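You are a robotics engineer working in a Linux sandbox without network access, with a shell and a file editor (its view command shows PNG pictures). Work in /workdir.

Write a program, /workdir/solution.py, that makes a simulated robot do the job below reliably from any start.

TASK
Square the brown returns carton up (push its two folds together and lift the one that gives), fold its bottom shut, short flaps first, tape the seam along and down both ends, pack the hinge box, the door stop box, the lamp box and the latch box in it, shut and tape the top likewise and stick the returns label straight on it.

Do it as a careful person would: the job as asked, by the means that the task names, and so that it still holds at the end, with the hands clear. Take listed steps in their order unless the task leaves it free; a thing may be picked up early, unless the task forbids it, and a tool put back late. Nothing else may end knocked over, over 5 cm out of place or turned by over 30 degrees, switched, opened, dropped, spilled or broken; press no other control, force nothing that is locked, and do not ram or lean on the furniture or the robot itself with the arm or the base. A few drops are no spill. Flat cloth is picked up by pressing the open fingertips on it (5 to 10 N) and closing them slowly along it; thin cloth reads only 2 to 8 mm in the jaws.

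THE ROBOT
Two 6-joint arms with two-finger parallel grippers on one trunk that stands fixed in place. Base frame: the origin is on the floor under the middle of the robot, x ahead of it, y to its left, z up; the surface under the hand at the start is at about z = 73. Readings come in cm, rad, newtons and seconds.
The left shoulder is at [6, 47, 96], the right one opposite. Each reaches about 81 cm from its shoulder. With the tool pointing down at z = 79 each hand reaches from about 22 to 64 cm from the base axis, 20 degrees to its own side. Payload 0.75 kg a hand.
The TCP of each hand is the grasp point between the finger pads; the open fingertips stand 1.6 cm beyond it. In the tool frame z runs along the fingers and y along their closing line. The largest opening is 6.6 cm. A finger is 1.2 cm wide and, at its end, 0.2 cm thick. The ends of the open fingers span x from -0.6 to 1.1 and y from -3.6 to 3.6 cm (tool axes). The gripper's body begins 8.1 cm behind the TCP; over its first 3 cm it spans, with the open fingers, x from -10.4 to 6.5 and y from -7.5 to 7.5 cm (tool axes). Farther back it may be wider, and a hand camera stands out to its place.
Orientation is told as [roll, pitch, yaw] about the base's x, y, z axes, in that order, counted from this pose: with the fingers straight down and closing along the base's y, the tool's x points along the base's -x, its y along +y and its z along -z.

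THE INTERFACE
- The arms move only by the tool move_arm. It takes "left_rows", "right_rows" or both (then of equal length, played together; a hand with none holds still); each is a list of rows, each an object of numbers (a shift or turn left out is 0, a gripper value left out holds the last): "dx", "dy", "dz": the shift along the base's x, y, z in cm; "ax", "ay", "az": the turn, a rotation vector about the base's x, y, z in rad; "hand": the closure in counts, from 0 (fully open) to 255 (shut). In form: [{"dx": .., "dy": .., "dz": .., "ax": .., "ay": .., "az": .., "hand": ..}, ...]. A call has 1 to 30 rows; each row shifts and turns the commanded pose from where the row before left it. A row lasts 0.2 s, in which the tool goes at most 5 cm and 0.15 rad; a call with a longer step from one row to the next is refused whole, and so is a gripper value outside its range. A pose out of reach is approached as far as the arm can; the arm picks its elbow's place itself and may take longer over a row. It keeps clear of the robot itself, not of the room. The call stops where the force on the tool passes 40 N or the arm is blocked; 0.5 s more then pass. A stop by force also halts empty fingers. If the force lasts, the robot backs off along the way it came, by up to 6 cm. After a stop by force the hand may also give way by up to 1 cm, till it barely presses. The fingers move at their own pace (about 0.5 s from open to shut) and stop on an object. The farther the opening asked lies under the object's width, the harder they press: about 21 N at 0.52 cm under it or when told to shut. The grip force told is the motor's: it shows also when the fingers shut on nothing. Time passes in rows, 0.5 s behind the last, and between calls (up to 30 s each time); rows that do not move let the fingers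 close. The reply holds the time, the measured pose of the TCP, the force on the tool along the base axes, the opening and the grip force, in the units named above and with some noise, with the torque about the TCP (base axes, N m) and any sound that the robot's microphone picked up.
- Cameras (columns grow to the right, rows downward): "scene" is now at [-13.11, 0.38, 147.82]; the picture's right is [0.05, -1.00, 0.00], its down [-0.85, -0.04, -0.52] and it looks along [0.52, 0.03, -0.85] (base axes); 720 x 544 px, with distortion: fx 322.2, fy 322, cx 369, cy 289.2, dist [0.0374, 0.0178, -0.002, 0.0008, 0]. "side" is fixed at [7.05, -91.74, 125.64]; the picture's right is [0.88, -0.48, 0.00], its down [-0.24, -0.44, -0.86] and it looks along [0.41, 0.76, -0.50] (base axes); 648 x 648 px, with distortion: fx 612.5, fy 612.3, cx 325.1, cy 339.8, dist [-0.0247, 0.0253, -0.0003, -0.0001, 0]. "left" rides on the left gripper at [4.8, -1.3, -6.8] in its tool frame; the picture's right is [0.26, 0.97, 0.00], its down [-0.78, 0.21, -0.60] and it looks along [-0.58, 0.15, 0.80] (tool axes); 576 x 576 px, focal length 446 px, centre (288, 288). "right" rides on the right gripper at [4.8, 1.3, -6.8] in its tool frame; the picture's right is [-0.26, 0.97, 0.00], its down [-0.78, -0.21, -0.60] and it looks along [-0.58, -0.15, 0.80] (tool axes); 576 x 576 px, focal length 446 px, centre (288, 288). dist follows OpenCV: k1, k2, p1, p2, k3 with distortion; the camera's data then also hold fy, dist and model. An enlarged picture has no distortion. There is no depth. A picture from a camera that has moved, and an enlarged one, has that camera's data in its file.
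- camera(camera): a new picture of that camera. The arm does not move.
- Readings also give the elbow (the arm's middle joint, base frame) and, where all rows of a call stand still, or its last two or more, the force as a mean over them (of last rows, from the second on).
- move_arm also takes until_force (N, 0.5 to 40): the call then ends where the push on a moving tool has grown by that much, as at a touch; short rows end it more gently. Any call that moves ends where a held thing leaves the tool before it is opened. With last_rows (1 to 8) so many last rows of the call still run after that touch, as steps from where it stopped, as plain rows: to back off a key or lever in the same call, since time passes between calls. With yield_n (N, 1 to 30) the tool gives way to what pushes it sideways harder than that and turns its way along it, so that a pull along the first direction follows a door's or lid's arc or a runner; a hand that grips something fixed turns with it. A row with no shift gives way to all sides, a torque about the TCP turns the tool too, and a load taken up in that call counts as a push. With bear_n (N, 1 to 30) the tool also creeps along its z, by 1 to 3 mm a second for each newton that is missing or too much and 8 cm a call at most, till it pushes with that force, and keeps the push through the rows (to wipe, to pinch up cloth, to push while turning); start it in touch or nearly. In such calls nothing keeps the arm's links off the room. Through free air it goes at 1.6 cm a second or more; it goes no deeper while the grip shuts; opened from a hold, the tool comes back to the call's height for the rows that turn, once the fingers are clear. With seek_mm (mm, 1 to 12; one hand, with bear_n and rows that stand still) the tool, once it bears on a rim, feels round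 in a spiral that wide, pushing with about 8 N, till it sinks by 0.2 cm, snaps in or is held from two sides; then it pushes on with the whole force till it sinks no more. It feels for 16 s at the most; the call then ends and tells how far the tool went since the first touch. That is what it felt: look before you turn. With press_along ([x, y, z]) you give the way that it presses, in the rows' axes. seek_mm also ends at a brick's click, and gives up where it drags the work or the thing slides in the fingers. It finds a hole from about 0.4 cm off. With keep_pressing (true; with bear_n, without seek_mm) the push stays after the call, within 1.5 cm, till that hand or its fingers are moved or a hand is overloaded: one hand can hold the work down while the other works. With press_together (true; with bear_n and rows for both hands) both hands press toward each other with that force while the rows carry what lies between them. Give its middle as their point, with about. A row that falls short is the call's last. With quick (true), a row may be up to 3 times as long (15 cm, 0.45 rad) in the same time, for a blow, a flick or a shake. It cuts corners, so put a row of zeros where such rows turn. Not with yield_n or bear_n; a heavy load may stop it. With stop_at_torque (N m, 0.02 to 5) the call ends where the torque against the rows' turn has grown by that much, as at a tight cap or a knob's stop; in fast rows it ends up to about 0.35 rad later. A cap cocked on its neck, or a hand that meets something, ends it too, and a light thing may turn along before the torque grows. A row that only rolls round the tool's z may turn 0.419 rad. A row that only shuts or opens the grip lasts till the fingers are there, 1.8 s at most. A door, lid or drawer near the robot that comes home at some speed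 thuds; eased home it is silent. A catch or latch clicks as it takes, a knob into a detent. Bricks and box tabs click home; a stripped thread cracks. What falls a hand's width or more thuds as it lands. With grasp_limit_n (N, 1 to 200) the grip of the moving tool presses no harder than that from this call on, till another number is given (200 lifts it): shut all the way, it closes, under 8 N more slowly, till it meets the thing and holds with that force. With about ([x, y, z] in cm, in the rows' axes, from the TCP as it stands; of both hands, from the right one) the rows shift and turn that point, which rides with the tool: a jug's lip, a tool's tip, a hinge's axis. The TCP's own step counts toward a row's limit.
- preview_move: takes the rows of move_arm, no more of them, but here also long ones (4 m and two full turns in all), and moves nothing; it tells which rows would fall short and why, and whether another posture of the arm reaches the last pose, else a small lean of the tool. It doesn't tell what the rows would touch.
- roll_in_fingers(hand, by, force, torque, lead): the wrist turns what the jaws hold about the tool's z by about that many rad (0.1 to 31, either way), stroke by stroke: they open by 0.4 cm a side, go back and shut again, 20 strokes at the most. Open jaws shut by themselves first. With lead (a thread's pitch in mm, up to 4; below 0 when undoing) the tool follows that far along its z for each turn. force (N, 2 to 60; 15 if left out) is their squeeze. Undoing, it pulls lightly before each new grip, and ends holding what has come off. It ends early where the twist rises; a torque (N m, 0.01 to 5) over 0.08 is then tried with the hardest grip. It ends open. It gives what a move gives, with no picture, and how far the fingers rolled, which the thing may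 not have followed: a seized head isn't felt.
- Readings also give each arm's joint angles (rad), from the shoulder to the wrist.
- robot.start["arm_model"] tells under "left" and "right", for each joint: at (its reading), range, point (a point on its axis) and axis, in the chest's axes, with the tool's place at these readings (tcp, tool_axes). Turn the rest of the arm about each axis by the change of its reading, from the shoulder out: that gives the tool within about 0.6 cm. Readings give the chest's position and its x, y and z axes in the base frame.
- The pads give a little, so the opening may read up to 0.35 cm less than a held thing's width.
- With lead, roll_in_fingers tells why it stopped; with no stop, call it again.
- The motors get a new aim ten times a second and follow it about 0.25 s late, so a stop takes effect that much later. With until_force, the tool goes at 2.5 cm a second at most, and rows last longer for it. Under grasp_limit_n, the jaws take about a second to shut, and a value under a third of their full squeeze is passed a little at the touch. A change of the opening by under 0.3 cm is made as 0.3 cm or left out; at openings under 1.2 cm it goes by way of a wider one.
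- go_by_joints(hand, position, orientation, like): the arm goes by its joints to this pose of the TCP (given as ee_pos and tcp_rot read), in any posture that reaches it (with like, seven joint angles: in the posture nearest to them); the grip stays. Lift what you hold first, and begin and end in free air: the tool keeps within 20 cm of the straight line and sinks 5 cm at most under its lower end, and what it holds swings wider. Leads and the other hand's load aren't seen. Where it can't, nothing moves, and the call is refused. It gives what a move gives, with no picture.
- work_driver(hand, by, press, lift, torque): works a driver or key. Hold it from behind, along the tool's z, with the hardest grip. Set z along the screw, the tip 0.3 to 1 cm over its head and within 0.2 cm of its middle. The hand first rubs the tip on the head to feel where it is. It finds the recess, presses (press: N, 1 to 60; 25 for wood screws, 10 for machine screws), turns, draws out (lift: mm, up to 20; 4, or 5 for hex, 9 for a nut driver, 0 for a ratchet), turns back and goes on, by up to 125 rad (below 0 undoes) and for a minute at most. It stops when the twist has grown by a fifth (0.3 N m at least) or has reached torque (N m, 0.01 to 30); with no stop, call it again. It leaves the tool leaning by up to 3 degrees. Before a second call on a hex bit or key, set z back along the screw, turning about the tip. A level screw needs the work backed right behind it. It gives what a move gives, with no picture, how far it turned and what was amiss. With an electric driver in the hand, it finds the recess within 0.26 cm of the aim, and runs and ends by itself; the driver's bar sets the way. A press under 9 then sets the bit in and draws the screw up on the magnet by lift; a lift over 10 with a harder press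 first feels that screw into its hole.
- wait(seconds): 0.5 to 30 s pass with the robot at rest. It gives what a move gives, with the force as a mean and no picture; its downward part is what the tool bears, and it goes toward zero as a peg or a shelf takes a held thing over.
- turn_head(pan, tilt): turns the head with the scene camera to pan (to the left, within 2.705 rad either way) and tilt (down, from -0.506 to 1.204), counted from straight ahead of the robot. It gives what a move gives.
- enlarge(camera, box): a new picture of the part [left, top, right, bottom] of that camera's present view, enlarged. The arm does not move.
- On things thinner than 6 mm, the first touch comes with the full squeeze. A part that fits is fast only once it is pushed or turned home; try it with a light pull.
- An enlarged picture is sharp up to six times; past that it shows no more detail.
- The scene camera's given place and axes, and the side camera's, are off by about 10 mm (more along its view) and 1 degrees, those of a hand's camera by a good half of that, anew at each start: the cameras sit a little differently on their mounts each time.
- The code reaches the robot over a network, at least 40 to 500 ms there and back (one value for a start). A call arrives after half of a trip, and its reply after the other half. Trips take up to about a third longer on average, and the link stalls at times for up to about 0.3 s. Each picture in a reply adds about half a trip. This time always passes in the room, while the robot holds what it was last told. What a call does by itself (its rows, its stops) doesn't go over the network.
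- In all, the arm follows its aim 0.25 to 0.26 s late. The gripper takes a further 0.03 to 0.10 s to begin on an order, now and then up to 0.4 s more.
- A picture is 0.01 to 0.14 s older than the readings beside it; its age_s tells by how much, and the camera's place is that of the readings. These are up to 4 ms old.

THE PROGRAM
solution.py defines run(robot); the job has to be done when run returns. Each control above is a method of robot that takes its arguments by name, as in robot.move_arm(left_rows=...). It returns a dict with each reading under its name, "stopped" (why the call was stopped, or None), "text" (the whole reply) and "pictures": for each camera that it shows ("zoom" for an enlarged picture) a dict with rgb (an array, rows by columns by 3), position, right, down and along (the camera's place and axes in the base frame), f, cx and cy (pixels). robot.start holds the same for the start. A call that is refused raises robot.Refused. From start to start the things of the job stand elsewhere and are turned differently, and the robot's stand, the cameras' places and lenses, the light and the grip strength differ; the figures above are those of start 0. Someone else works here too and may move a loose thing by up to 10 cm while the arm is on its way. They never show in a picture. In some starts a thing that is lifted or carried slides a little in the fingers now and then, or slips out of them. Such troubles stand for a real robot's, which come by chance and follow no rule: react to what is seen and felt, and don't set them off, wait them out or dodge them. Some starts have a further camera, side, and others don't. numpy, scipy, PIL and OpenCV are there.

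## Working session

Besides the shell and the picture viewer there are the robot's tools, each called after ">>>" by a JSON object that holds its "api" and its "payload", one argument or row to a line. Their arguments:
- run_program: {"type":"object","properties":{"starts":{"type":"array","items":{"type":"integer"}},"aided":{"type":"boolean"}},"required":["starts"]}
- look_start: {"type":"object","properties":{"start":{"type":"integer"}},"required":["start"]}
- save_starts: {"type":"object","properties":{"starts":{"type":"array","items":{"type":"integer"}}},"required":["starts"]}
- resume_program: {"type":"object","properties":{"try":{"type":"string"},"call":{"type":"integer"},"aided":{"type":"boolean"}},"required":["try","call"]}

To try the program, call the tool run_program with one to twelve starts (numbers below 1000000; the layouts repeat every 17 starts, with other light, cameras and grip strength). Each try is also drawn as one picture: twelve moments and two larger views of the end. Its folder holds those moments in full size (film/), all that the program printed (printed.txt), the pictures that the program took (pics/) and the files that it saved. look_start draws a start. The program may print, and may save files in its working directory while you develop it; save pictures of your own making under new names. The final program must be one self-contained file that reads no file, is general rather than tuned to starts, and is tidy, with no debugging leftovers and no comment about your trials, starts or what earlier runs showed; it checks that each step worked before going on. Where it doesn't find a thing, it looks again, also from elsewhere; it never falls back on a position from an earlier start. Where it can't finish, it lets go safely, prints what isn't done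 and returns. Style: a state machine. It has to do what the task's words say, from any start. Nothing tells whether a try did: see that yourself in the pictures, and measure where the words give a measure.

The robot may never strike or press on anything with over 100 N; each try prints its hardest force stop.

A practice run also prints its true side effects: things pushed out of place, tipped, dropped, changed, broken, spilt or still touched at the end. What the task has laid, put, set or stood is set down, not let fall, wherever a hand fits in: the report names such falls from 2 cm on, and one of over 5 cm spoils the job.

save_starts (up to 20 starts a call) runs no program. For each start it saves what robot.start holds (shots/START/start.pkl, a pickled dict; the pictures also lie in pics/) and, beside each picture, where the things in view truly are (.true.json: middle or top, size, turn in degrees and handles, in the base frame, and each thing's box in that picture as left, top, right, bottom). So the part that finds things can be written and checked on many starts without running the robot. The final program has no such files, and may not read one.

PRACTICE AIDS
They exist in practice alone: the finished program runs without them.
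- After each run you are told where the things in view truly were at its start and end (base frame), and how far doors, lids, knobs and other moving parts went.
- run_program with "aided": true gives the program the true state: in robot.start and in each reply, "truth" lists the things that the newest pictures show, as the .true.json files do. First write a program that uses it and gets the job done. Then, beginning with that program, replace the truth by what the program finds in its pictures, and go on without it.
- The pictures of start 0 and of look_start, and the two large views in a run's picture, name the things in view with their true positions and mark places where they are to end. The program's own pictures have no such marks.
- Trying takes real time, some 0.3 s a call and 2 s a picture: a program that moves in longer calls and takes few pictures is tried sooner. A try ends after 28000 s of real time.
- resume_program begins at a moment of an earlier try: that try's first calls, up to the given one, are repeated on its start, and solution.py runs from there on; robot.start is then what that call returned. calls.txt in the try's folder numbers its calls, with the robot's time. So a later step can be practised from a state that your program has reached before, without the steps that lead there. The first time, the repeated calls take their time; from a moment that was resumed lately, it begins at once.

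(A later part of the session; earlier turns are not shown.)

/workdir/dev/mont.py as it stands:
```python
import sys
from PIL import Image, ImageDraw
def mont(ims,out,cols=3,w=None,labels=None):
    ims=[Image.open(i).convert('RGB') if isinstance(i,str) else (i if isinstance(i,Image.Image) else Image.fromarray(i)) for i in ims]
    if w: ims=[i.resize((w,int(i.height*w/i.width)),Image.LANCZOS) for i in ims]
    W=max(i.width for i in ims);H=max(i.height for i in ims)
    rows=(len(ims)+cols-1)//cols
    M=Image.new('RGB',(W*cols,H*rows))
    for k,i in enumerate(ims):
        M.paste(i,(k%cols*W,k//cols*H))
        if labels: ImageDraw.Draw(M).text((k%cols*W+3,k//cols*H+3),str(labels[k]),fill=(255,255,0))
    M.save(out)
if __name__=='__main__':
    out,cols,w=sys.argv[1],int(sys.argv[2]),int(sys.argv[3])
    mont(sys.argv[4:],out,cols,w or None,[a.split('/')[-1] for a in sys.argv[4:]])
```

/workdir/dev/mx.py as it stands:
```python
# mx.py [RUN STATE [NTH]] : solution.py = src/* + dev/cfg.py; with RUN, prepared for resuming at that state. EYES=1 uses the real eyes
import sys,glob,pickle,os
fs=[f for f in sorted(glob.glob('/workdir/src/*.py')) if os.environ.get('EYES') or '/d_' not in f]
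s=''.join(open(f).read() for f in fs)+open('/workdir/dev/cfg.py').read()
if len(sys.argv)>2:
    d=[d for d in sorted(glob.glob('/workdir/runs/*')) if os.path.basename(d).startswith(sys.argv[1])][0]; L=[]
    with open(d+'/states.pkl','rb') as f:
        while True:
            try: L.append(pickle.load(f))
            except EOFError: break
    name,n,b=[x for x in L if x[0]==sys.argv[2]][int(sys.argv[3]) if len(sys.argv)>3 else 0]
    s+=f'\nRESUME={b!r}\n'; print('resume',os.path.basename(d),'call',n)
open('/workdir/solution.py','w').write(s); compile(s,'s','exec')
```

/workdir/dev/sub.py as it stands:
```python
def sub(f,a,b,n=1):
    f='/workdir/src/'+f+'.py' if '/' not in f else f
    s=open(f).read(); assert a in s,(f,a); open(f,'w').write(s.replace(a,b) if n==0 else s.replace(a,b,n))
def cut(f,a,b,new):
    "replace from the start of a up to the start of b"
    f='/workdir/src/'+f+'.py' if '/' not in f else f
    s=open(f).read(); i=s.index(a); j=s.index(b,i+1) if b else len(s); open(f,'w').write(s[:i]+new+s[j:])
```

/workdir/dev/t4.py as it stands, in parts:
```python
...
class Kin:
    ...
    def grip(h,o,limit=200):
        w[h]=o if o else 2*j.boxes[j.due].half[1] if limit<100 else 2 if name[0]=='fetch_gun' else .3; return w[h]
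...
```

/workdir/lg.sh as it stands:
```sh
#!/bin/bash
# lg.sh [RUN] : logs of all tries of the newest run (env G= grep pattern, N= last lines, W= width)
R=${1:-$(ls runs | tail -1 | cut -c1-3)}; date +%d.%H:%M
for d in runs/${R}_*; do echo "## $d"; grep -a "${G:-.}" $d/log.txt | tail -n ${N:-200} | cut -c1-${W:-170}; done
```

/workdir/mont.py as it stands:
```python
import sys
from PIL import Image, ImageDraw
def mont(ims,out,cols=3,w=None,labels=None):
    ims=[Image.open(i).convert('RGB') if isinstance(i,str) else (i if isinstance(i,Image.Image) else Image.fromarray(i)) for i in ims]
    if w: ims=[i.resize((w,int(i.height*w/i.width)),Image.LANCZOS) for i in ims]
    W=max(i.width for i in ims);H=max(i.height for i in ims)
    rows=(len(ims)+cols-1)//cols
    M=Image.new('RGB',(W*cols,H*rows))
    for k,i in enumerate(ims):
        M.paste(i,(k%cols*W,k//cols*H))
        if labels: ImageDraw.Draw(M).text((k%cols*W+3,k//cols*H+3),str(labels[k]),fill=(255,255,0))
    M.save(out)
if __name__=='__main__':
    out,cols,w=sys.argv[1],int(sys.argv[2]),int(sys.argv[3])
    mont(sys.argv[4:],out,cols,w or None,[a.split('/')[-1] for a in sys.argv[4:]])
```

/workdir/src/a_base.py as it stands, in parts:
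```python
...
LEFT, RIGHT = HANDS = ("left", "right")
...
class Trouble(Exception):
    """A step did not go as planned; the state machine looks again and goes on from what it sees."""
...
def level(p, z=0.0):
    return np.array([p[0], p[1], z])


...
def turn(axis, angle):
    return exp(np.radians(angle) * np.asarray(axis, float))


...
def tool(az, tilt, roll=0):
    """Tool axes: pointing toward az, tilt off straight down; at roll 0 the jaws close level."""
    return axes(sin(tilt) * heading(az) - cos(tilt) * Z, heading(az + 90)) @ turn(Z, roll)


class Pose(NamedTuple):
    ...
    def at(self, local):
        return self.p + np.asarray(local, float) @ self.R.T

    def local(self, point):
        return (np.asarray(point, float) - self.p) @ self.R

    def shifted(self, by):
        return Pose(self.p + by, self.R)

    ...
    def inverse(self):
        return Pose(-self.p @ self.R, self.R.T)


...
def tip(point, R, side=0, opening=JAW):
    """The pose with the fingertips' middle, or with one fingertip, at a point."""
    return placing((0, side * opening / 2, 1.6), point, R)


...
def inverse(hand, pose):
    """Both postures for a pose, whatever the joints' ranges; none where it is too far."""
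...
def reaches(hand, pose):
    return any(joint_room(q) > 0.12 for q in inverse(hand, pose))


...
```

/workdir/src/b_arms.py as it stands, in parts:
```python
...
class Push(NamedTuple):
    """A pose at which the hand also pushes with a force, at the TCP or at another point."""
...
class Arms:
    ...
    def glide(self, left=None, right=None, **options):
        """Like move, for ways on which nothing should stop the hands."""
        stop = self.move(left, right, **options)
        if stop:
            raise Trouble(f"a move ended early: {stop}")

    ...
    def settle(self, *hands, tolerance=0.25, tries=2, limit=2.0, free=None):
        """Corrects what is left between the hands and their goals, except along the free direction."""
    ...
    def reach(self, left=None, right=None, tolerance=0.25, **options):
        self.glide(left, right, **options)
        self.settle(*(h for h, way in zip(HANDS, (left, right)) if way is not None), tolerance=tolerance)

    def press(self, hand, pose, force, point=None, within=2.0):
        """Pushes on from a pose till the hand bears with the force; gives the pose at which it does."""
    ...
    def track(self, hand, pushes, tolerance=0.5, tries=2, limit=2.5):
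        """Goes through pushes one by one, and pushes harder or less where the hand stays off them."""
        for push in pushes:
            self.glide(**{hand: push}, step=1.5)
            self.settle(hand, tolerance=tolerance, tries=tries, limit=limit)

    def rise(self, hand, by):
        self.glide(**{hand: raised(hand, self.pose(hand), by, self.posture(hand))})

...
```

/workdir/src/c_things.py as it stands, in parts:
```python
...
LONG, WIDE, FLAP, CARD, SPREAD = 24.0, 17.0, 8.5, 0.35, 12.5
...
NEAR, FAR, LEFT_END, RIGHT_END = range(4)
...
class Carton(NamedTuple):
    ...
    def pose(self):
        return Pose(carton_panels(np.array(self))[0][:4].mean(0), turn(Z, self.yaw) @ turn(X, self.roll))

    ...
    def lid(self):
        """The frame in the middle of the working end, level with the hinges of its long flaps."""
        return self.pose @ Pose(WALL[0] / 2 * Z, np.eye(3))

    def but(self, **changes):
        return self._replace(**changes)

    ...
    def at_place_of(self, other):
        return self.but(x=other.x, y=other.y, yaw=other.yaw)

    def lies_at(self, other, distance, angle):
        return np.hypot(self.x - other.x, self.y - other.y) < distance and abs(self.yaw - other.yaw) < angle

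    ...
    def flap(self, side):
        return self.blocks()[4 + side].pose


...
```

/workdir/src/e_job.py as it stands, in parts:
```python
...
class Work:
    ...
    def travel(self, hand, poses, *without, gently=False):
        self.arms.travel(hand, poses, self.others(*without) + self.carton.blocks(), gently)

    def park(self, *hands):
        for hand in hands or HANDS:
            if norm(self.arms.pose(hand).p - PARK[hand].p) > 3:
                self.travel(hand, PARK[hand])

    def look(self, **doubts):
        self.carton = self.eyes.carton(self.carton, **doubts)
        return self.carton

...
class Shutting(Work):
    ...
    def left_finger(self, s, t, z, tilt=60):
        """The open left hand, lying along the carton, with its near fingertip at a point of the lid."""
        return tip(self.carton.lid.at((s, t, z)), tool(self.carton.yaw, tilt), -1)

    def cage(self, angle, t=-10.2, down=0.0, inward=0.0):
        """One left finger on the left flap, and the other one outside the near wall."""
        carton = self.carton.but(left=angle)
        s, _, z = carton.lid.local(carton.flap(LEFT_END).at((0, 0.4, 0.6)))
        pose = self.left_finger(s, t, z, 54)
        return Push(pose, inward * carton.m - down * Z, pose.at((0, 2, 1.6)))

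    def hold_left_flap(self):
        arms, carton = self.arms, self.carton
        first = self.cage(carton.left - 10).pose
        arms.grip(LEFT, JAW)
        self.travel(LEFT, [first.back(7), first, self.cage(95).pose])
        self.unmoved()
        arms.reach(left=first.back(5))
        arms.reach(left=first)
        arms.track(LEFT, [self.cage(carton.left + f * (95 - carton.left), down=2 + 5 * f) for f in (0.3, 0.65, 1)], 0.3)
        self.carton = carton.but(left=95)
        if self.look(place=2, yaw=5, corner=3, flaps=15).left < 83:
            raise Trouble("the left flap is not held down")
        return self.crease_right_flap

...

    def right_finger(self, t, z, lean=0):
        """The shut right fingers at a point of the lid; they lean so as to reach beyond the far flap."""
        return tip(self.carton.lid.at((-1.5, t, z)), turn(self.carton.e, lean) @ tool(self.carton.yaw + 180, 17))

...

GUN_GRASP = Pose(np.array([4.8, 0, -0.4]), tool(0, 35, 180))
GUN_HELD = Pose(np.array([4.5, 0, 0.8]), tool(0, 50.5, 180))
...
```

```bash
cd /workdir && cat > /tmp/p.py <<'EOF'
exec(open('/workdir/dev/sub.py').read())
cut('e_job','    def right_finger(self','GUN_GRASP =','''    def right_finger(self, s, t, z, lean=0):
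        """The shut right fingers at a point of the lid; they lean so as to reach beyond the far flap."""
        return tip(self.carton.lid.at((s, t, z)), turn(self.carton.e, lean) @ tool(self.carton.yaw + 180, 17))

    def fold_far_flap(self):
        """The right hand pushes the far flap shut while the left one keeps the carton from sliding."""
        arms, carton = self.arms, self.carton
        behind = max(carton.lid.local(carton.flap(FAR).at((0, FLAP / 2, 0)))[1], 8.7) + 2.4
        s = next((s for s in (-4.5, -3, -1.5) if reaches(RIGHT, self.right_finger(s, behind + 1.5, 6.3, 16))), 0)
        arms.grip(RIGHT, 0)
        self.travel(RIGHT, [self.right_finger(s, behind + 1.5, 6.3, 16), self.right_finger(s, 2.4, 0.2)])
        carton = self.look(place=2, yaw=5, corner=3, flaps=12)
        if carton.right < 82:
            return self.crease_right_flap
        m = carton.m
        arms.bias[LEFT] *= 0.5
        arms.reach(self.cage(97, -9.1, 3), self.right_finger(s, behind, 5.5, 14), step=1)
        way = ((9, 5.5, 1, 0), (7, 5.3, 3, 1), (5, 4.8, 4, 3), (2.8, 3.3, 3, 6), (2.4, 1.5, 1, 7))
        arms.glide([self.cage(97, -9.1, 3, inward) for _, _, inward, _ in way],
                   [Push(self.right_finger(s, t, z, t - 2), -inward * m - down * Z) for t, z, inward, down in way], step=1)
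        arms.glide(self.cage(97, -9.1, 2), Push(self.right_finger(s, 2.4, 0.2), -12 * Z), step=1)
        arms.glide(left=[self.cage(92, -10.2), self.cage(60).pose, self.left_finger(-9, -10.4, 6)])
        self.carton = carton.but(far=88, left=88)
        if self.look(place=3, yaw=8, corner=3, flaps=15).far < 75:
            raise Trouble("the far flap has not folded")
        return self.fold_near_flap

    def fold_near_flap(self):
        """The left hand pushes the near flap shut, and ends with a finger on each long flap."""
        arms, m = self.arms, self.carton.m
        s = min(self.carton.lid.local(arms.pose(RIGHT).p)[0] - 5, -6.5)
        way = ((-8, 5.5, 2, 0), (-6.5, 5.2, 4, 1), (-5, 4.5, 4, 3), (-3.8, 3.4, 2, 5), (-3.3, 2.0, 0, 7))
        arms.reach(left=self.left_finger(s, -10, 5.8))
        arms.track(LEFT, [Push(self.left_finger(s, t, z), inward * m - down * Z) for t, z, inward, down in way], tries=1)
        arms.bias[LEFT] *= 0.5
        arms.glide(left=Push(self.left_finger(s, -3.3, 0.6), -15 * Z), step=1)
        arms.rise(RIGHT, 10)
        self.carton = self.carton.but(near=88, far=88)
        return self.centre_carton

    def centre_carton(self):
        """Both hands press on the shut flaps and slide the carton to where the tape gun reaches both its ends."""
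        arms = self.arms
        self.park(RIGHT)
        now = self.look(place=2, yaw=6, corner=3, flaps=15)
        if min(now.near, now.far) < 82:
            raise Trouble("the long flaps are not shut")
        if now.lies_at(self.home, 2, 4):
            return self.fetch_gun
        self.carton, spot = now, self.right_finger(8, 2, 0.2)
        arms.grip(RIGHT, 0)
        self.travel(RIGHT, [spot.shifted(5 * Z), spot])
        arms.reach(right=spot.shifted(0.8 * Z))
        spot = arms.press(RIGHT, spot, -9 * Z)
        self.carton = now.at_place_of(self.home)
        slide = self.carton.lid @ now.lid.inverse()
        held = arms.pose(LEFT).p - arms.goal[LEFT].pose.p
        arms.glide(Push(slide @ arms.goal[LEFT].pose.shifted(level(held)), -13 * Z), Push(slide @ spot, -9 * Z),
                   step=0.7, twist=0.03)
        arms.settle(*HANDS, tolerance=0.5, free=Z)
        arms.bias[LEFT] *= 0.5
        arms.glide(left=Push(arms.goal[LEFT].pose, -15 * Z))
        arms.rise(RIGHT, 8)
        return self.centre_carton


''')
sub('e_job','down=2 + 5 * f)','down=2 + 3 * f)')
EOF
python3 /tmp/p.py; cat > dev/cfg.py <<'EOF'
STOP=lambda n,j:n=='lay_on_side'
TRACE=('fold_far_flap','centre_carton','tape_right_end','tape_left_end','return_gun'); FILM={'tape_right_end':22,'tape_left_end':22}; CAM='side'
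EOF
python3 dev/mx.py 077 hold_left_flap
```

```text
resume 077_start14 call 122
```

>>> {"api": "resume_program", "payload": {
  "try": "077_start14",
  "call": 122,
  "aided": true
}}

```text
start 14: the program ran to its end; ended at 311 s after 161 calls; force stops 0; side effects: returns tray was pushed out of place; returns carton is still touched; returns gun is still touched; picture: runs/079_start14/film.png
truly, at the start (base frame, cm): brown returns carton middle [42.0, -11.8, 73.2], turned -90.0 degrees; hinge box middle [32.9, 24.1, 74.9], turned -95.0 degrees; brown returns carton inside top [37.5, -11.8, 81.8], turned -90.0 degrees; door stop box middle [31.9, 13.9, 75.4], turned -95.0 degrees; lamp box middle [40.7, 23.3, 76.3], turned -95.0 degrees; latch box middle [39.9, 13.1, 75.1], turned -95.0 degrees; returns label middle [51.9, 15.7, 80.5], turned -90.0 degrees; brown returns carton left bottom flap middle [33.0, -8.3, 73.9], turned to 0.0 degrees (shut 90.0, open 0.0); brown returns carton front bottom flap middle [32.6, -11.8, 73.2], turned to 0.0 degrees (shut 90.0, open 0.0); brown returns carton left wall middle [42.0, -8.3, 73.9], turned to 2.0 degrees (shut 90.0, open 0.0); brown returns carton back bottom flap middle [32.6, -28.8, 74.2], turned to 0.0 degrees (shut 90.0, open 0.0); brown returns carton back wall middle [42.0, -28.8, 74.2], turned to 178.0 degrees (shut 90.0, open 0.0); brown returns carton left top flap middle [51.0, -8.3, 73.9], turned to 0.0 degrees (shut 90.0, open 0.0); brown returns carton front top flap middle [51.4, -11.8, 73.2], turned to 0.0 degrees (shut 90.0, open 0.0); brown returns carton right bottom flap middle [33.0, -32.3, 73.5], turned to -0.0 degrees (shut 90.0, open 0.0); spares tray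 middle [36.4, 18.5, 73.6], turned -95.0 degrees
truly, at the end (base frame, cm): brown returns carton middle [18.2, 3.9, 86.2], turned -94.0 degrees; hinge box middle [33.0, 30.3, 74.9], turned -94.0 degrees; brown returns carton inside top [26.8, 3.4, 90.9], turned -94.0 degrees; door stop box middle [32.4, 20.1, 75.4], turned -94.0 degrees; lamp box middle [40.8, 29.8, 76.3], turned -94.0 degrees; returns label middle [51.9, 15.7, 80.5], turned -90.0 degrees; blue tape gun middle [26.2, -3.8, 102.0], turned -63.0 degrees; brown returns carton front bottom flap middle [21.5, 3.7, 93.9], turned to 53.4 degrees (shut 90.0, open 0.0); brown returns carton back bottom flap middle [31.3, 3.1, 93.1], turned to 69.3 degrees (shut 90.0, open 0.0); brown returns carton right bottom flap middle [26.3, -4.5, 91.2], turned to 88.5 degrees (shut 90.0, open 0.0); brown returns carton right wall middle [26.2, -8.8, 86.4], turned to 90.0 degrees (shut 90.0, open 0.0); brown returns carton back wall middle [35.6, 2.8, 86.7], turned to 90.0 degrees (shut 90.0, open 0.0); brown returns carton left bottom flap middle [27.3, 11.2, 91.2], turned to 88.6 degrees (shut 90.0, open 0.0); brown returns carton right top flap middle [26.4, -8.8, 77.4], turned to -0.4 degrees (shut 90.0, open 0.0); brown returns carton back top flap middle [35.4, 2.9, 77.3], turned to 5.9 degrees (shut 90.0, open 0.0); brown returns carton left wall middle [27.7, 15.5, 86.4], turned to 90.0 degrees (shut 90.0, open 0.0)
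truly, parts that move: brown returns carton left bottom flap turns from 90 (shut) to 0 (open) degrees: 0 at the start, 0 to 107.5 on the way, 88.6 at the end; brown returns carton front bottom flap turns from 90 (shut) to 0 (open) degrees: 0 at the start, -0.9 to 90.3 on the way, 53.4 at the end; brown returns carton left wall turns from 90 (shut) to 0 (open) degrees: 2 at the start, 2 to 92.1 on the way, 90 at the end; brown returns carton back bottom flap turns from 90 (shut) to 0 (open) degrees: 0 at the start, -9.3 to 90.4 on the way, 69.3 at the end; brown returns carton back wall turns from 90 (shut) to 0 (open) degrees: 178 at the start, 87.9 to 178 on the way, 90 at the end; brown returns carton left top flap turns from 90 (shut) to 0 (open) degrees: 0 at the start, -1.4 to 0 on the way, -1.3 at the end; brown returns carton front top flap turns from 90 (shut) to 0 (open) degrees: 0 at the start, 0 to 4.8 on the way, 0.8 at the end; brown returns carton right bottom flap turns from 90 (shut) to 0 (open) degrees: -0 at the start, -0 to 157 on the way, 88.5 at the end
```

```bash
cd /workdir && G='^ *[^ ~]' ./lg.sh
```

```text
30.03:37
## runs/079_start14
== hold_left_flap n=122 t=166.7
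    carton n=127 (37.0,-20.4) yaw -53 roll 0 th 87.7 N-0 F-9 L46 R49 | 1 1 -1 1 up 0.1
    carton n=141 (37.8,-21.4) yaw -52 roll 0 th 87.7 N-1 F-9 L105 R49 | 0 1 -1 1 up 0.1
== crease_right_flap n=141 t=180.5
   ! 148 189.9 ['stopped in row 1 (right hand): the held thing left the tool; the commanded pose is now the measured one']
== fold_far_flap n=150 t=192.2
   n=151 t=193.3 r p[ 44.7 -30.4 100.1] err[ 0.3 -0.2 -0.8] P[0. 0. 0.] F[ 1.4  1.  -2.1] w0.0
   n=152 t=194.8 r p[ 49.9 -20.  112. ] err[ 0.  -0.1  0.3] P[0. 0. 0.] F[-0.6  0.3 -3.5] w0.0
   n=153 t=196.2 r p[45.9 -9.7 99.6] err[ 0.  -0.2 -0.2] P[0. 0. 0.] F[-1.3 -1.9  1.6] w0.0
    carton n=154 (37.4,-20.9) yaw -52 roll -0 th 87.7 N-1 F-9 L103 R103 | 0 1 -1 1 up 0.1
   n=155 t=197.3 l p[ 27.8 -17.4  93. ] err[-0.3 -0.1 -0.8] P[ 0.  0. -3.] F[-1.7 10.2  1.9] w6.59
   n=155 t=197.3 r p[ 44.7 -10.2  98.8] err[-0.3  0.  -0.2] P[0. 0. 0.] F[9.3 6.2 2.2] w0.0
   n=156 t=198.0 l p[ 27.9 -17.5  92.7] err[-0.5 -0.1 -0.4] P[ 0.  0. -3.] F[-1.1  6.3  4.8] w6.59
   n=156 t=198.0 r p[ 44.5 -10.3  98.8] err[-0.1  0.1 -0.2] P[0. 0. 0.] F[10.2  5.2  3.6] w0.0
   n=157 t=198.8 l p[ 27.7 -17.6  92.5] err[-0.3  0.  -0.2] P[ 0.  0. -3.] F[-0.9  2.8  4.4] w6.59
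   n=157 t=198.8 r p[ 44.5 -10.3  98.7] err[-0.1  0.1 -0.1] P[0. 0. 0.] F[9.5 4.9 4.7] w0.0
   n=158 t=202.2 l p[ 26.8 -17.9  92.3] err[ 0.6  0.4 -0. ] P[ 0.8  0.6 -3. ] F[-2.4  1.2  3.8] w6.59
   n=158 t=202.2 r p[ 36.7 -16.2  94.2] err[0.1 0.  0.5] P[-0.8 -0.6 -7. ] F[3.7 1.1 9.1] w0.0
   n=159 t=203.2 l p[ 27.1 -17.9  92.2] err[0.4 0.3 0. ] P[ 0.  0. -2.] F[-1.2  0.2  2.1] w6.59
   n=159 t=203.2 r p[ 36.9 -16.1  93.5] err[-0.1 -0.1 -0.2] P[ -0.  -0. -12.] F[ 4.1  0.9 22.7] w0.0
   n=160 t=204.7 l p[ 25.1 -17.3  98.7] err[ 0.3  0.2 -0.3] P[0. 0. 0.] F[  2.  -11.5  -1.5] w6.59
    carton n=161 (35.5,-22.4) yaw -60 roll 0 th 92.1 N-1 F90 L92 R91 | 0 3 -1 1 up 0.1
== fold_near_flap n=161 t=204.7
== centre_carton n=173 t=216.6
   n=174 t=218.5 r p[ 27.  -54.1 101.1] err[ 0.   0.1 -0.1] P[0. 0. 0.] F[ 4.3 -1.5  2.4] w0.0
    carton n=175 (35.1,-22.6) yaw -60 roll -0 th 92.1 N90 F90 L90 R90 | 5 0 -1 1 up 0.1
   n=176 t=219.4 r p[ 27.  -54.1 101. ] err[ 0.   0.1 -0. ] P[0. 0. 0.] F[ 5.2 -1.8  2.3] w0.0
   n=177 t=220.7 r p[ 36.5 -44.2 101.3] err[ 0.1 -0.1  0.1] P[0. 0. 0.] F[-6.   0.3 -2.4] w0.0
   n=178 t=222.0 r p[ 40.9 -28.8  98.3] err[ 0.2 -0.1  0. ] P[0. 0. 0.] F[-7.  -2.4 -1.4] w0.0
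   n=179 t=223.1 r p[ 40.9 -28.8  94.2] err[ 0.2 -0.2 -0.1] P[0. 0. 0.] F[0.8 0.9 2.3] w0.0
   n=180 t=223.9 r p[ 40.9 -28.9  93.9] err[ 0.2 -0.1  0.2] P[0. 0. 0.] F[-2.  -0.1  0.6] w0.0
   n=181 t=224.7 r p[ 40.8 -29.   93.9] err[0.3 0.1 0.2] P[0. 0. 0.] F[-6.5 -1.3 -0.9] w0.0
   n=182 t=225.7 r p[ 41.1 -28.9  93.5] err[-0.1 -0.  -0.2] P[-0. -0. -9.] F[ 2.   1.1 13.4] w0.0
   n=183 t=226.5 r p[ 41.1 -28.9  93.5] err[-0. -0. -0.] P[-0. -0. -9.] F[0.5 0.8 7.5] w0.0
   n=184 t=228.4 l p[ 34.9 -11.4  93.1] err[-0.9 -0.4 -0.1] P[ -0.  -0. -13.] F[-2.4  4.9 11.6] w6.59
   n=184 t=228.4 r p[ 44.2 -27.7  93.3] err[ 0.5 -0.3  0.2] P[-0. -0. -9.] F[-10.9   0.2   6.5] w0.0
   n=185 t=229.3 l p[ 34.7 -11.5  93.1] err[-0.7 -0.2 -0.1] P[ -0.  -0. -13.] F[-1.1  4.7 10.5] w6.59
   n=185 t=229.3 r p[ 44.8 -27.9  93.3] err[ 0.  -0.2  0.2] P[-0. -0. -9.] F[-10.3   0.2   6.1] w0.0
   n=186 t=230.1 l p[ 34.  -11.9  93.1] err[ 0.   0.1 -0.1] P[ -0.  -0. -13.] F[ 0.2  1.1 10.5] w6.59
   n=187 t=230.8 l p[ 34.  -11.9  93.1] err[ 0.1  0.1 -0.1] P[ -0.  -0. -15.] F[-0.1 -0.6  8.3] w6.59
   n=188 t=232.2 r p[ 45.7 -28.7 101.4] err[-0.9  0.8 -0.1] P[0. 0. 0.] F[-0.7 -0.8 -3.9] w0.0
== centre_carton n=188 t=232.2
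   n=189 t=233.5 r p[ 39.2 -44.9 103.9] err[-0.1  0.1 -0. ] P[0. 0. 0.] F[6.1 0.2 1.9] w0.0
   n=190 t=234.8 r p[ 27.  -54.1 101.1] err[-0.   0.1 -0.1] P[0. 0. 0.] F[ 4.2 -1.4  2.8] w0.0
    carton n=191 (36.8,-21.8) yaw -59 roll -1 th 92.1 N90 F89 L90 R90 | 1 11 -1 1 up 0.1
== fetch_gun n=191 t=234.8
== tape_right_end n=202 t=249.7
   n=205 t=253.9 r p[ 48.3 -50.  107.6] err[0.2 0.1 0.7] P[0. 0. 0.] F[-6.   2.6 -6.3] w2.18
   n=207 t=257.3 r p[ 49.6 -45.7 105.7] err[0.2 0.1 0.5] P[0. 0. 0.] F[-7.2  3.5 -7.4] w2.18
    carton n=208 (36.8,-21.8) yaw -59 roll -1 th 92.1 N90 F89 L90 R90 | 1 11 -1 1 up 0.1
   n=211 t=258.8 r p[ 50.1 -43.6 101.1] err[-0.   0.1  0.5] P[0. 0. 0.] F[ 1.1  0.2 -0.4] w2.18
   n=213 t=259.8 r p[ 49.9 -43.6 101. ] err[0.2 0.1 0.6] P[0. 0. 0.] F[-1.3 -1.2 -5. ] w2.18
   n=215 t=260.7 r p[ 49.9 -43.4 101.1] err[ 0.2 -0.1  0.5] P[0. 0. 0.] F[-3.3  0.3 -7.1] w2.18
   n=218 t=261.8 r p[ 49.6 -41.9 102.1] err[-0.4 -0.3 -0.5] P[0. 0. 0.] F[ 8.  -1.5 -3.6] w2.18
   n=220 t=262.7 r p[ 49.1 -41.8 101.7] err[ 0.2 -0.4 -0.1] P[0. 0. 0.] F[ 8.9 -1.1 -3.1] w2.18
   n=222 t=263.6 r p[ 49.  -42.4 101.7] err[ 0.2  0.2 -0.1] P[0. 0. 0.] F[ 6.7 -0.5 -4.5] w2.18
   n=224 t=264.7 r p[ 48.6 -41.7 101.7] err[ 0.1  0.4 -0.1] P[-1.5  2.6 -0. ] F[10.2 -3.9 -4. ] w2.18
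   n=226 t=265.6 r p[ 48.6 -41.7 101.7] err[ 0.3  0.1 -0.1] P[-1.5  2.6 -0. ] F[-6.6  0.9 -5.8] w2.18
   n=228 t=268.3 r p[ 48.7 -41.8 107.4] err[0.3 0.3 0. ] P[-1.5  2.6 -0. ] F[ 1.3 -1.5 -7.6] w2.18
   n=230 t=270.8 r p[ 48.2 -41.3 108.3] err[0.1 0.8 0.5] P[-0.  0. -4.] F[ 7.7 -2.  -1.6] w2.18
   ! 231 272.3 ['heard: rip']
   n=232 t=272.3 r p[ 47.6 -40.4 108.8] err[-0.1  1.3  0.3] P[-0.5  0.9 -5. ] F[ 8.6 -5.   1. ] w2.18
   n=234 t=275.6 r p[ 43.2 -32.9 110.2] err[-0.6  2.2 -0.5] P[-0.5  0.9 -5. ] F[ 8.6 -6.2  4.4] w2.21
== tape_left_end n=234 t=275.6
   ! 235 277.3 ['heard: rip']
   n=236 t=277.3 l p[ 34.3 -11.8  99.7] err[-0.1  0.1 -1.4] P[0. 0. 0.] F[-0.1  0.7 -2.7] w6.59
   n=238 t=278.6 l p[ 34.3 -11.8  99.8] err[-0.1  0.1 -1.5] P[0. 0. 0.] F[ 1.1 -0.7 -2.7] w0.0
   n=239 t=280.8 l p[ 44.   -7.8 100.2] err[ 0.1  0.  -0.1] P[0. 0. 0.] F[-8.   9.9 -3.3] w0.0
   n=240 t=282.8 l p[ 39.1 -12.3  96.5] err[ 0.1  0.  -0.1] P[0. 0. 0.] F[-10.2  10.7   0.8] w0.0
   n=242 t=283.8 l p[ 39.3 -12.3  94.1] err[-0.   0.1 -0.6] P[0. 0. 0.] F[ 0.6 -0.2  3.8] w0.0
   n=244 t=284.7 l p[ 39.5 -12.2  93.2] err[-0.3 -0.1  0.3] P[0. 0. 0.] F[ 2.1 -2.2  3.7] w0.0
   n=246 t=285.6 l p[ 39.6 -12.   92.8] err[-0.4 -0.2  0.7] P[0. 0. 0.] F[ 7.8 -6.1  1.6] w0.0
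   n=248 t=287.2 l p[ 40.2 -11.5  91.9] err[-1.  -0.8  0.6] P[ -0.  -0. -16.] F[ 8.1 -4.6 18.3] w0.0
   n=250 t=288.3 l p[ 40.2 -11.5  91.9] err[-1.  -0.8  0. ] P[ -0.  -0. -16.] F[ 4.7 -1.3 19.1] w0.0
   n=253 t=289.3 r p[ 42.4 -31.6 109.6] err[0.3 0.9 0.3] P[ 0. -0. -5.] F[ 1.6  1.  -2.9] w2.18
   n=255 t=290.2 r p[ 42.4 -31.6 109.5] err[0.3 0.8 0. ] P[ 0. -0. -5.] F[ 0.5  0.6 -0.6] w2.18
   ! 256 296.7 ['heard: rip']
   n=257 t=296.7 r p[ 31.1 -12.4 110.6] err[0.2 0.9 0.7] P[-0.5  0.9 -5. ] F[ -2.3 -10.2  -5.7] w2.18
   n=259 t=300.2 r p[ 24.1   0.8 106.4] err[-0.4  0.7 -0.6] P[0. 0. 0.] F[  1.4 -15.1  -3.9] w2.18
   n=262 t=302.0 r p[ 22.5   3.2 104.3] err[-0.2  0.7 -1.1] P[0. 0. 0.] F[0.9 1.2 4.4] w2.2
   n=264 t=302.9 r p[ 22.5   3.8 103. ] err[-0.2  0.2  0.2] P[0. 0. 0.] F[  1.1 -13.5   2.7] w2.25
   n=266 t=303.8 r p[ 22.6   3.9 102.9] err[-0.2  0.   0.3] P[0. 0. 0.] F[  1.3 -16.4   0.7] w2.25
   n=268 t=304.9 r p[ 23.5   3.  103. ] err[-0.7  0.1  0.3] P[ 1.5 -2.6  0. ] F[ 0.  10.9  0.8] w2.25
   n=270 t=305.7 r p[ 23.6   2.7 102.9] err[-0.5  0.   0.3] P[ 1.5 -2.6  0. ] F[-0.4 12.4 -0.2] w2.25
   ! 271 306.6 ['heard: snap']
   n=272 t=306.6 r p[ 23.7   2.5 102.8] err[-0.5 -0.   0.4] P[ 1.5 -2.6  0. ] F[-0.2 12.9 -0.3] w2.25
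   n=274 t=307.5 r p[ 23.8   2.2 102.8] err[-0.5  0.1  0.4] P[ 1.5 -2.6  0. ] F[ 0.3 12.3 -2.3] w2.24
   n=276 t=308.5 r p[ 24.    2.  102.8] err[-0.5 -0.   0.4] P[ 1.5 -2.6  0. ] F[-0.5 12.1 -1.4] w2.24
   n=278 t=309.4 r p[ 24.    1.7 102.8] err[-0.4  0.1  0.4] P[ 1.5 -2.6  0. ] F[ 0.9 11.9 -1.6] w2.23
   n=280 t=310.3 r p[ 24.1   1.5 102.8] err[-0.4  0.   0.4] P[ 1.5 -2.6  0. ] F[ 0.4 11.7 -1.6] w2.23
   n=282 t=311.1 r p[ 24.2   1.3 102.8] err[-0.3  0.1  0.5] P[ 1.5 -2.6  0. ] F[-0.8 12.3 -1.1] w2.23
FAILED                       ~~~~~~~~~~~~~~~~~^^^^^^^^^^^^^^^^^^^^^^^^^
  File "solution.py", line 1212, in press_roller
    return (self.arms.press(RIGHT, *push).p - push.pose.p) @ self.carton.lid.R
  File "solution.py", line 500, in press
    raise Trouble(f"the {hand} hand finds nothing to press on")
<run_path>.Trouble: the right hand finds nothing to press on
   n=283 t=311.1 l p[ 38.7 -11.1  86.8] err[ 0.5 -1.2  5. ] P[ -0.  -0. -16.] F[0.4 0.  0.9] w0.0
   n=283 t=311.1 r p[ 24.2   1.3 102.8] err[-0.3  0.1  0.5] P[ 1.5 -2.6  0. ] F[-0.8 12.3 -1.1] w2.23
```

```bash
cd /workdir && G='~\|==' ./lg.sh | cut -c1-90 | tail -38; ls runs/079_start14/pics | wc -l; python3 mont.py v/a.png 4 480 $(ls runs/079_start14/pics/*zoom.png | tail -32 | sed -n '1p;4p;6p;8p;9p;11p;13p;14p;16p;18p;19p;20p')
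```

```text
      ~ (36.8,-21.8) yaw -59 roll -1 th 92.1 N90 F89 L90 R90 | 1 11 -1 1 up 0.1
      ~ (36.8,-21.8) yaw -59 roll -1 th 92.1 N90 F89 L90 R90 | 1 11 -1 1 up 0.1
      ~ (36.8,-21.8) yaw -59 roll -1 th 92.1 N90 F89 L90 R90 | 1 11 -1 1 up 0.1
      ~ (36.8,-21.8) yaw -59 roll -1 th 92.1 N90 F89 L90 R90 | 1 11 -1 1 up 0.1
      ~ (36.8,-21.8) yaw -59 roll -1 th 92.1 N90 F89 L90 R90 | 1 11 -1 1 up 0.1
      ~ (36.8,-21.8) yaw -59 roll -1 th 92.1 N90 F89 L90 R90 | 1 11 -1 1 up 0.1
      ~ (36.8,-21.8) yaw -59 roll -1 th 92.1 N90 F89 L90 R90 | 1 11 -1 1 up 0.1
      ~ (36.7,-21.8) yaw -60 roll -0 th 91.9 N90 F89 L90 R90 | 1 11 -1 1 up 0.1
      ~ (36.6,-21.8) yaw -60 roll -0 th 91.8 N90 F89 L90 R90 | 1 11 -1 1 up 0.1
      ~ (36.6,-21.8) yaw -60 roll -1 th 91.8 N90 F89 L90 R90 | 1 11 -1 1 up 0.1
      ~ (36.6,-21.8) yaw -60 roll -1 th 91.8 N90 F89 L90 R90 | 1 11 -1 1 up 0.1
      ~ (36.6,-21.8) yaw -60 roll -1 th 91.8 N90 F89 L90 R90 | 1 11 -1 1 up 0.1
      ~ (33.7,-16.7) yaw -60 roll -1 th 90.1 N90 F89 L90 R90 | 1 11 -1 1 up 0.1
== tape_left_end n=234 t=275.6
      ~ (31.9,-14.1) yaw -61 roll -0 th 88.7 N53 F48 L88 R88 | 1 6 -1 1 up 0.1
      ~ (31.9,-14.1) yaw -61 roll -0 th 88.7 N53 F48 L88 R88 | 1 6 -1 1 up 0.1
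      ~ (31.8,-14.0) yaw -61 roll -0 th 88.7 N53 F53 L88 R88 | 1 6 -1 1 up 0.1
      ~ (31.1,-14.3) yaw -62 roll -0 th 88.7 N53 F54 L88 R88 | 1 5 -1 1 up 0.1
      ~ (30.8,-14.4) yaw -63 roll -0 th 89.2 N53 F54 L88 R88 | 1 5 -1 1 up 0.1
      ~ (30.6,-14.5) yaw -64 roll 0 th 90.0 N53 F53 L88 R88 | 1 5 -1 1 up 0.1
      ~ (30.6,-14.5) yaw -64 roll 0 th 90.0 N53 F53 L88 R88 | 1 5 -1 1 up 0.1
      ~ (30.6,-14.5) yaw -64 roll 0 th 90.0 N53 F53 L88 R88 | 1 5 -1 1 up 0.1
      ~ (30.6,-14.5) yaw -64 roll 0 th 90.0 N53 F53 L88 R88 | 1 5 -1 1 up 0.1
      ~ (26.9,-0.4) yaw -93 roll 1 th 89.7 N52 F53 L88 R88 | 1 6 -1 -0 up -0.3
      ~ (26.9,0.1) yaw -94 roll 1 th 89.9 N52 F66 L88 R88 | 1 6 -1 -0 up 0.1
      ~ (26.9,3.4) yaw -93 roll 1 th 90.1 N52 F80 L89 R89 | 1 6 -1 -0 up -0.4
      ~ (26.9,3.4) yaw -94 roll 1 th 90.1 N55 F86 L90 R90 | 1 6 -1 -0 up -0.4
      ~ (26.9,3.4) yaw -94 roll 1 th 90.1 N55 F86 L90 R90 | 1 6 -1 -0 up -0.4
      ~ (26.9,3.4) yaw -93 roll 1 th 90.1 N55 F76 L89 R89 | 1 6 -1 -0 up -0.4
      ~ (26.9,3.4) yaw -94 roll 2 th 90.0 N55 F75 L89 R89 | 1 6 -1 -0 up -0.4
      ~ (26.9,3.4) yaw -94 roll 2 th 90.0 N55 F74 L89 R89 | 1 6 -1 -0 up -0.4
      ~ (26.9,3.4) yaw -94 roll 2 th 90.0 N53 F72 L89 R89 | 1 6 -1 -0 up -0.4
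      ~ (26.9,3.4) yaw -93 roll 2 th 90.0 N53 F71 L89 R89 | 1 6 -1 -0 up -0.4
      ~ (26.9,3.4) yaw -93 roll 2 th 90.0 N53 F70 L89 R89 | 1 6 -1 -0 up -0.4
      ~ (26.9,3.4) yaw -93 roll 2 th 90.0 N53 F70 L89 R89 | 1 6 -1 -0 up -0.4
      ~ (26.9,3.4) yaw -93 roll 2 th 90.0 N53 F69 L89 R88 | 1 6 -1 -0 up -0.4
FAILED                       ~~~~~~~~~~~~~~~~~^^^^^^^^^^^^^^^^^^^^^^^^^
            ~~~~~~~~~~~~~~~^^^^^^^^^^^^^^
108
```

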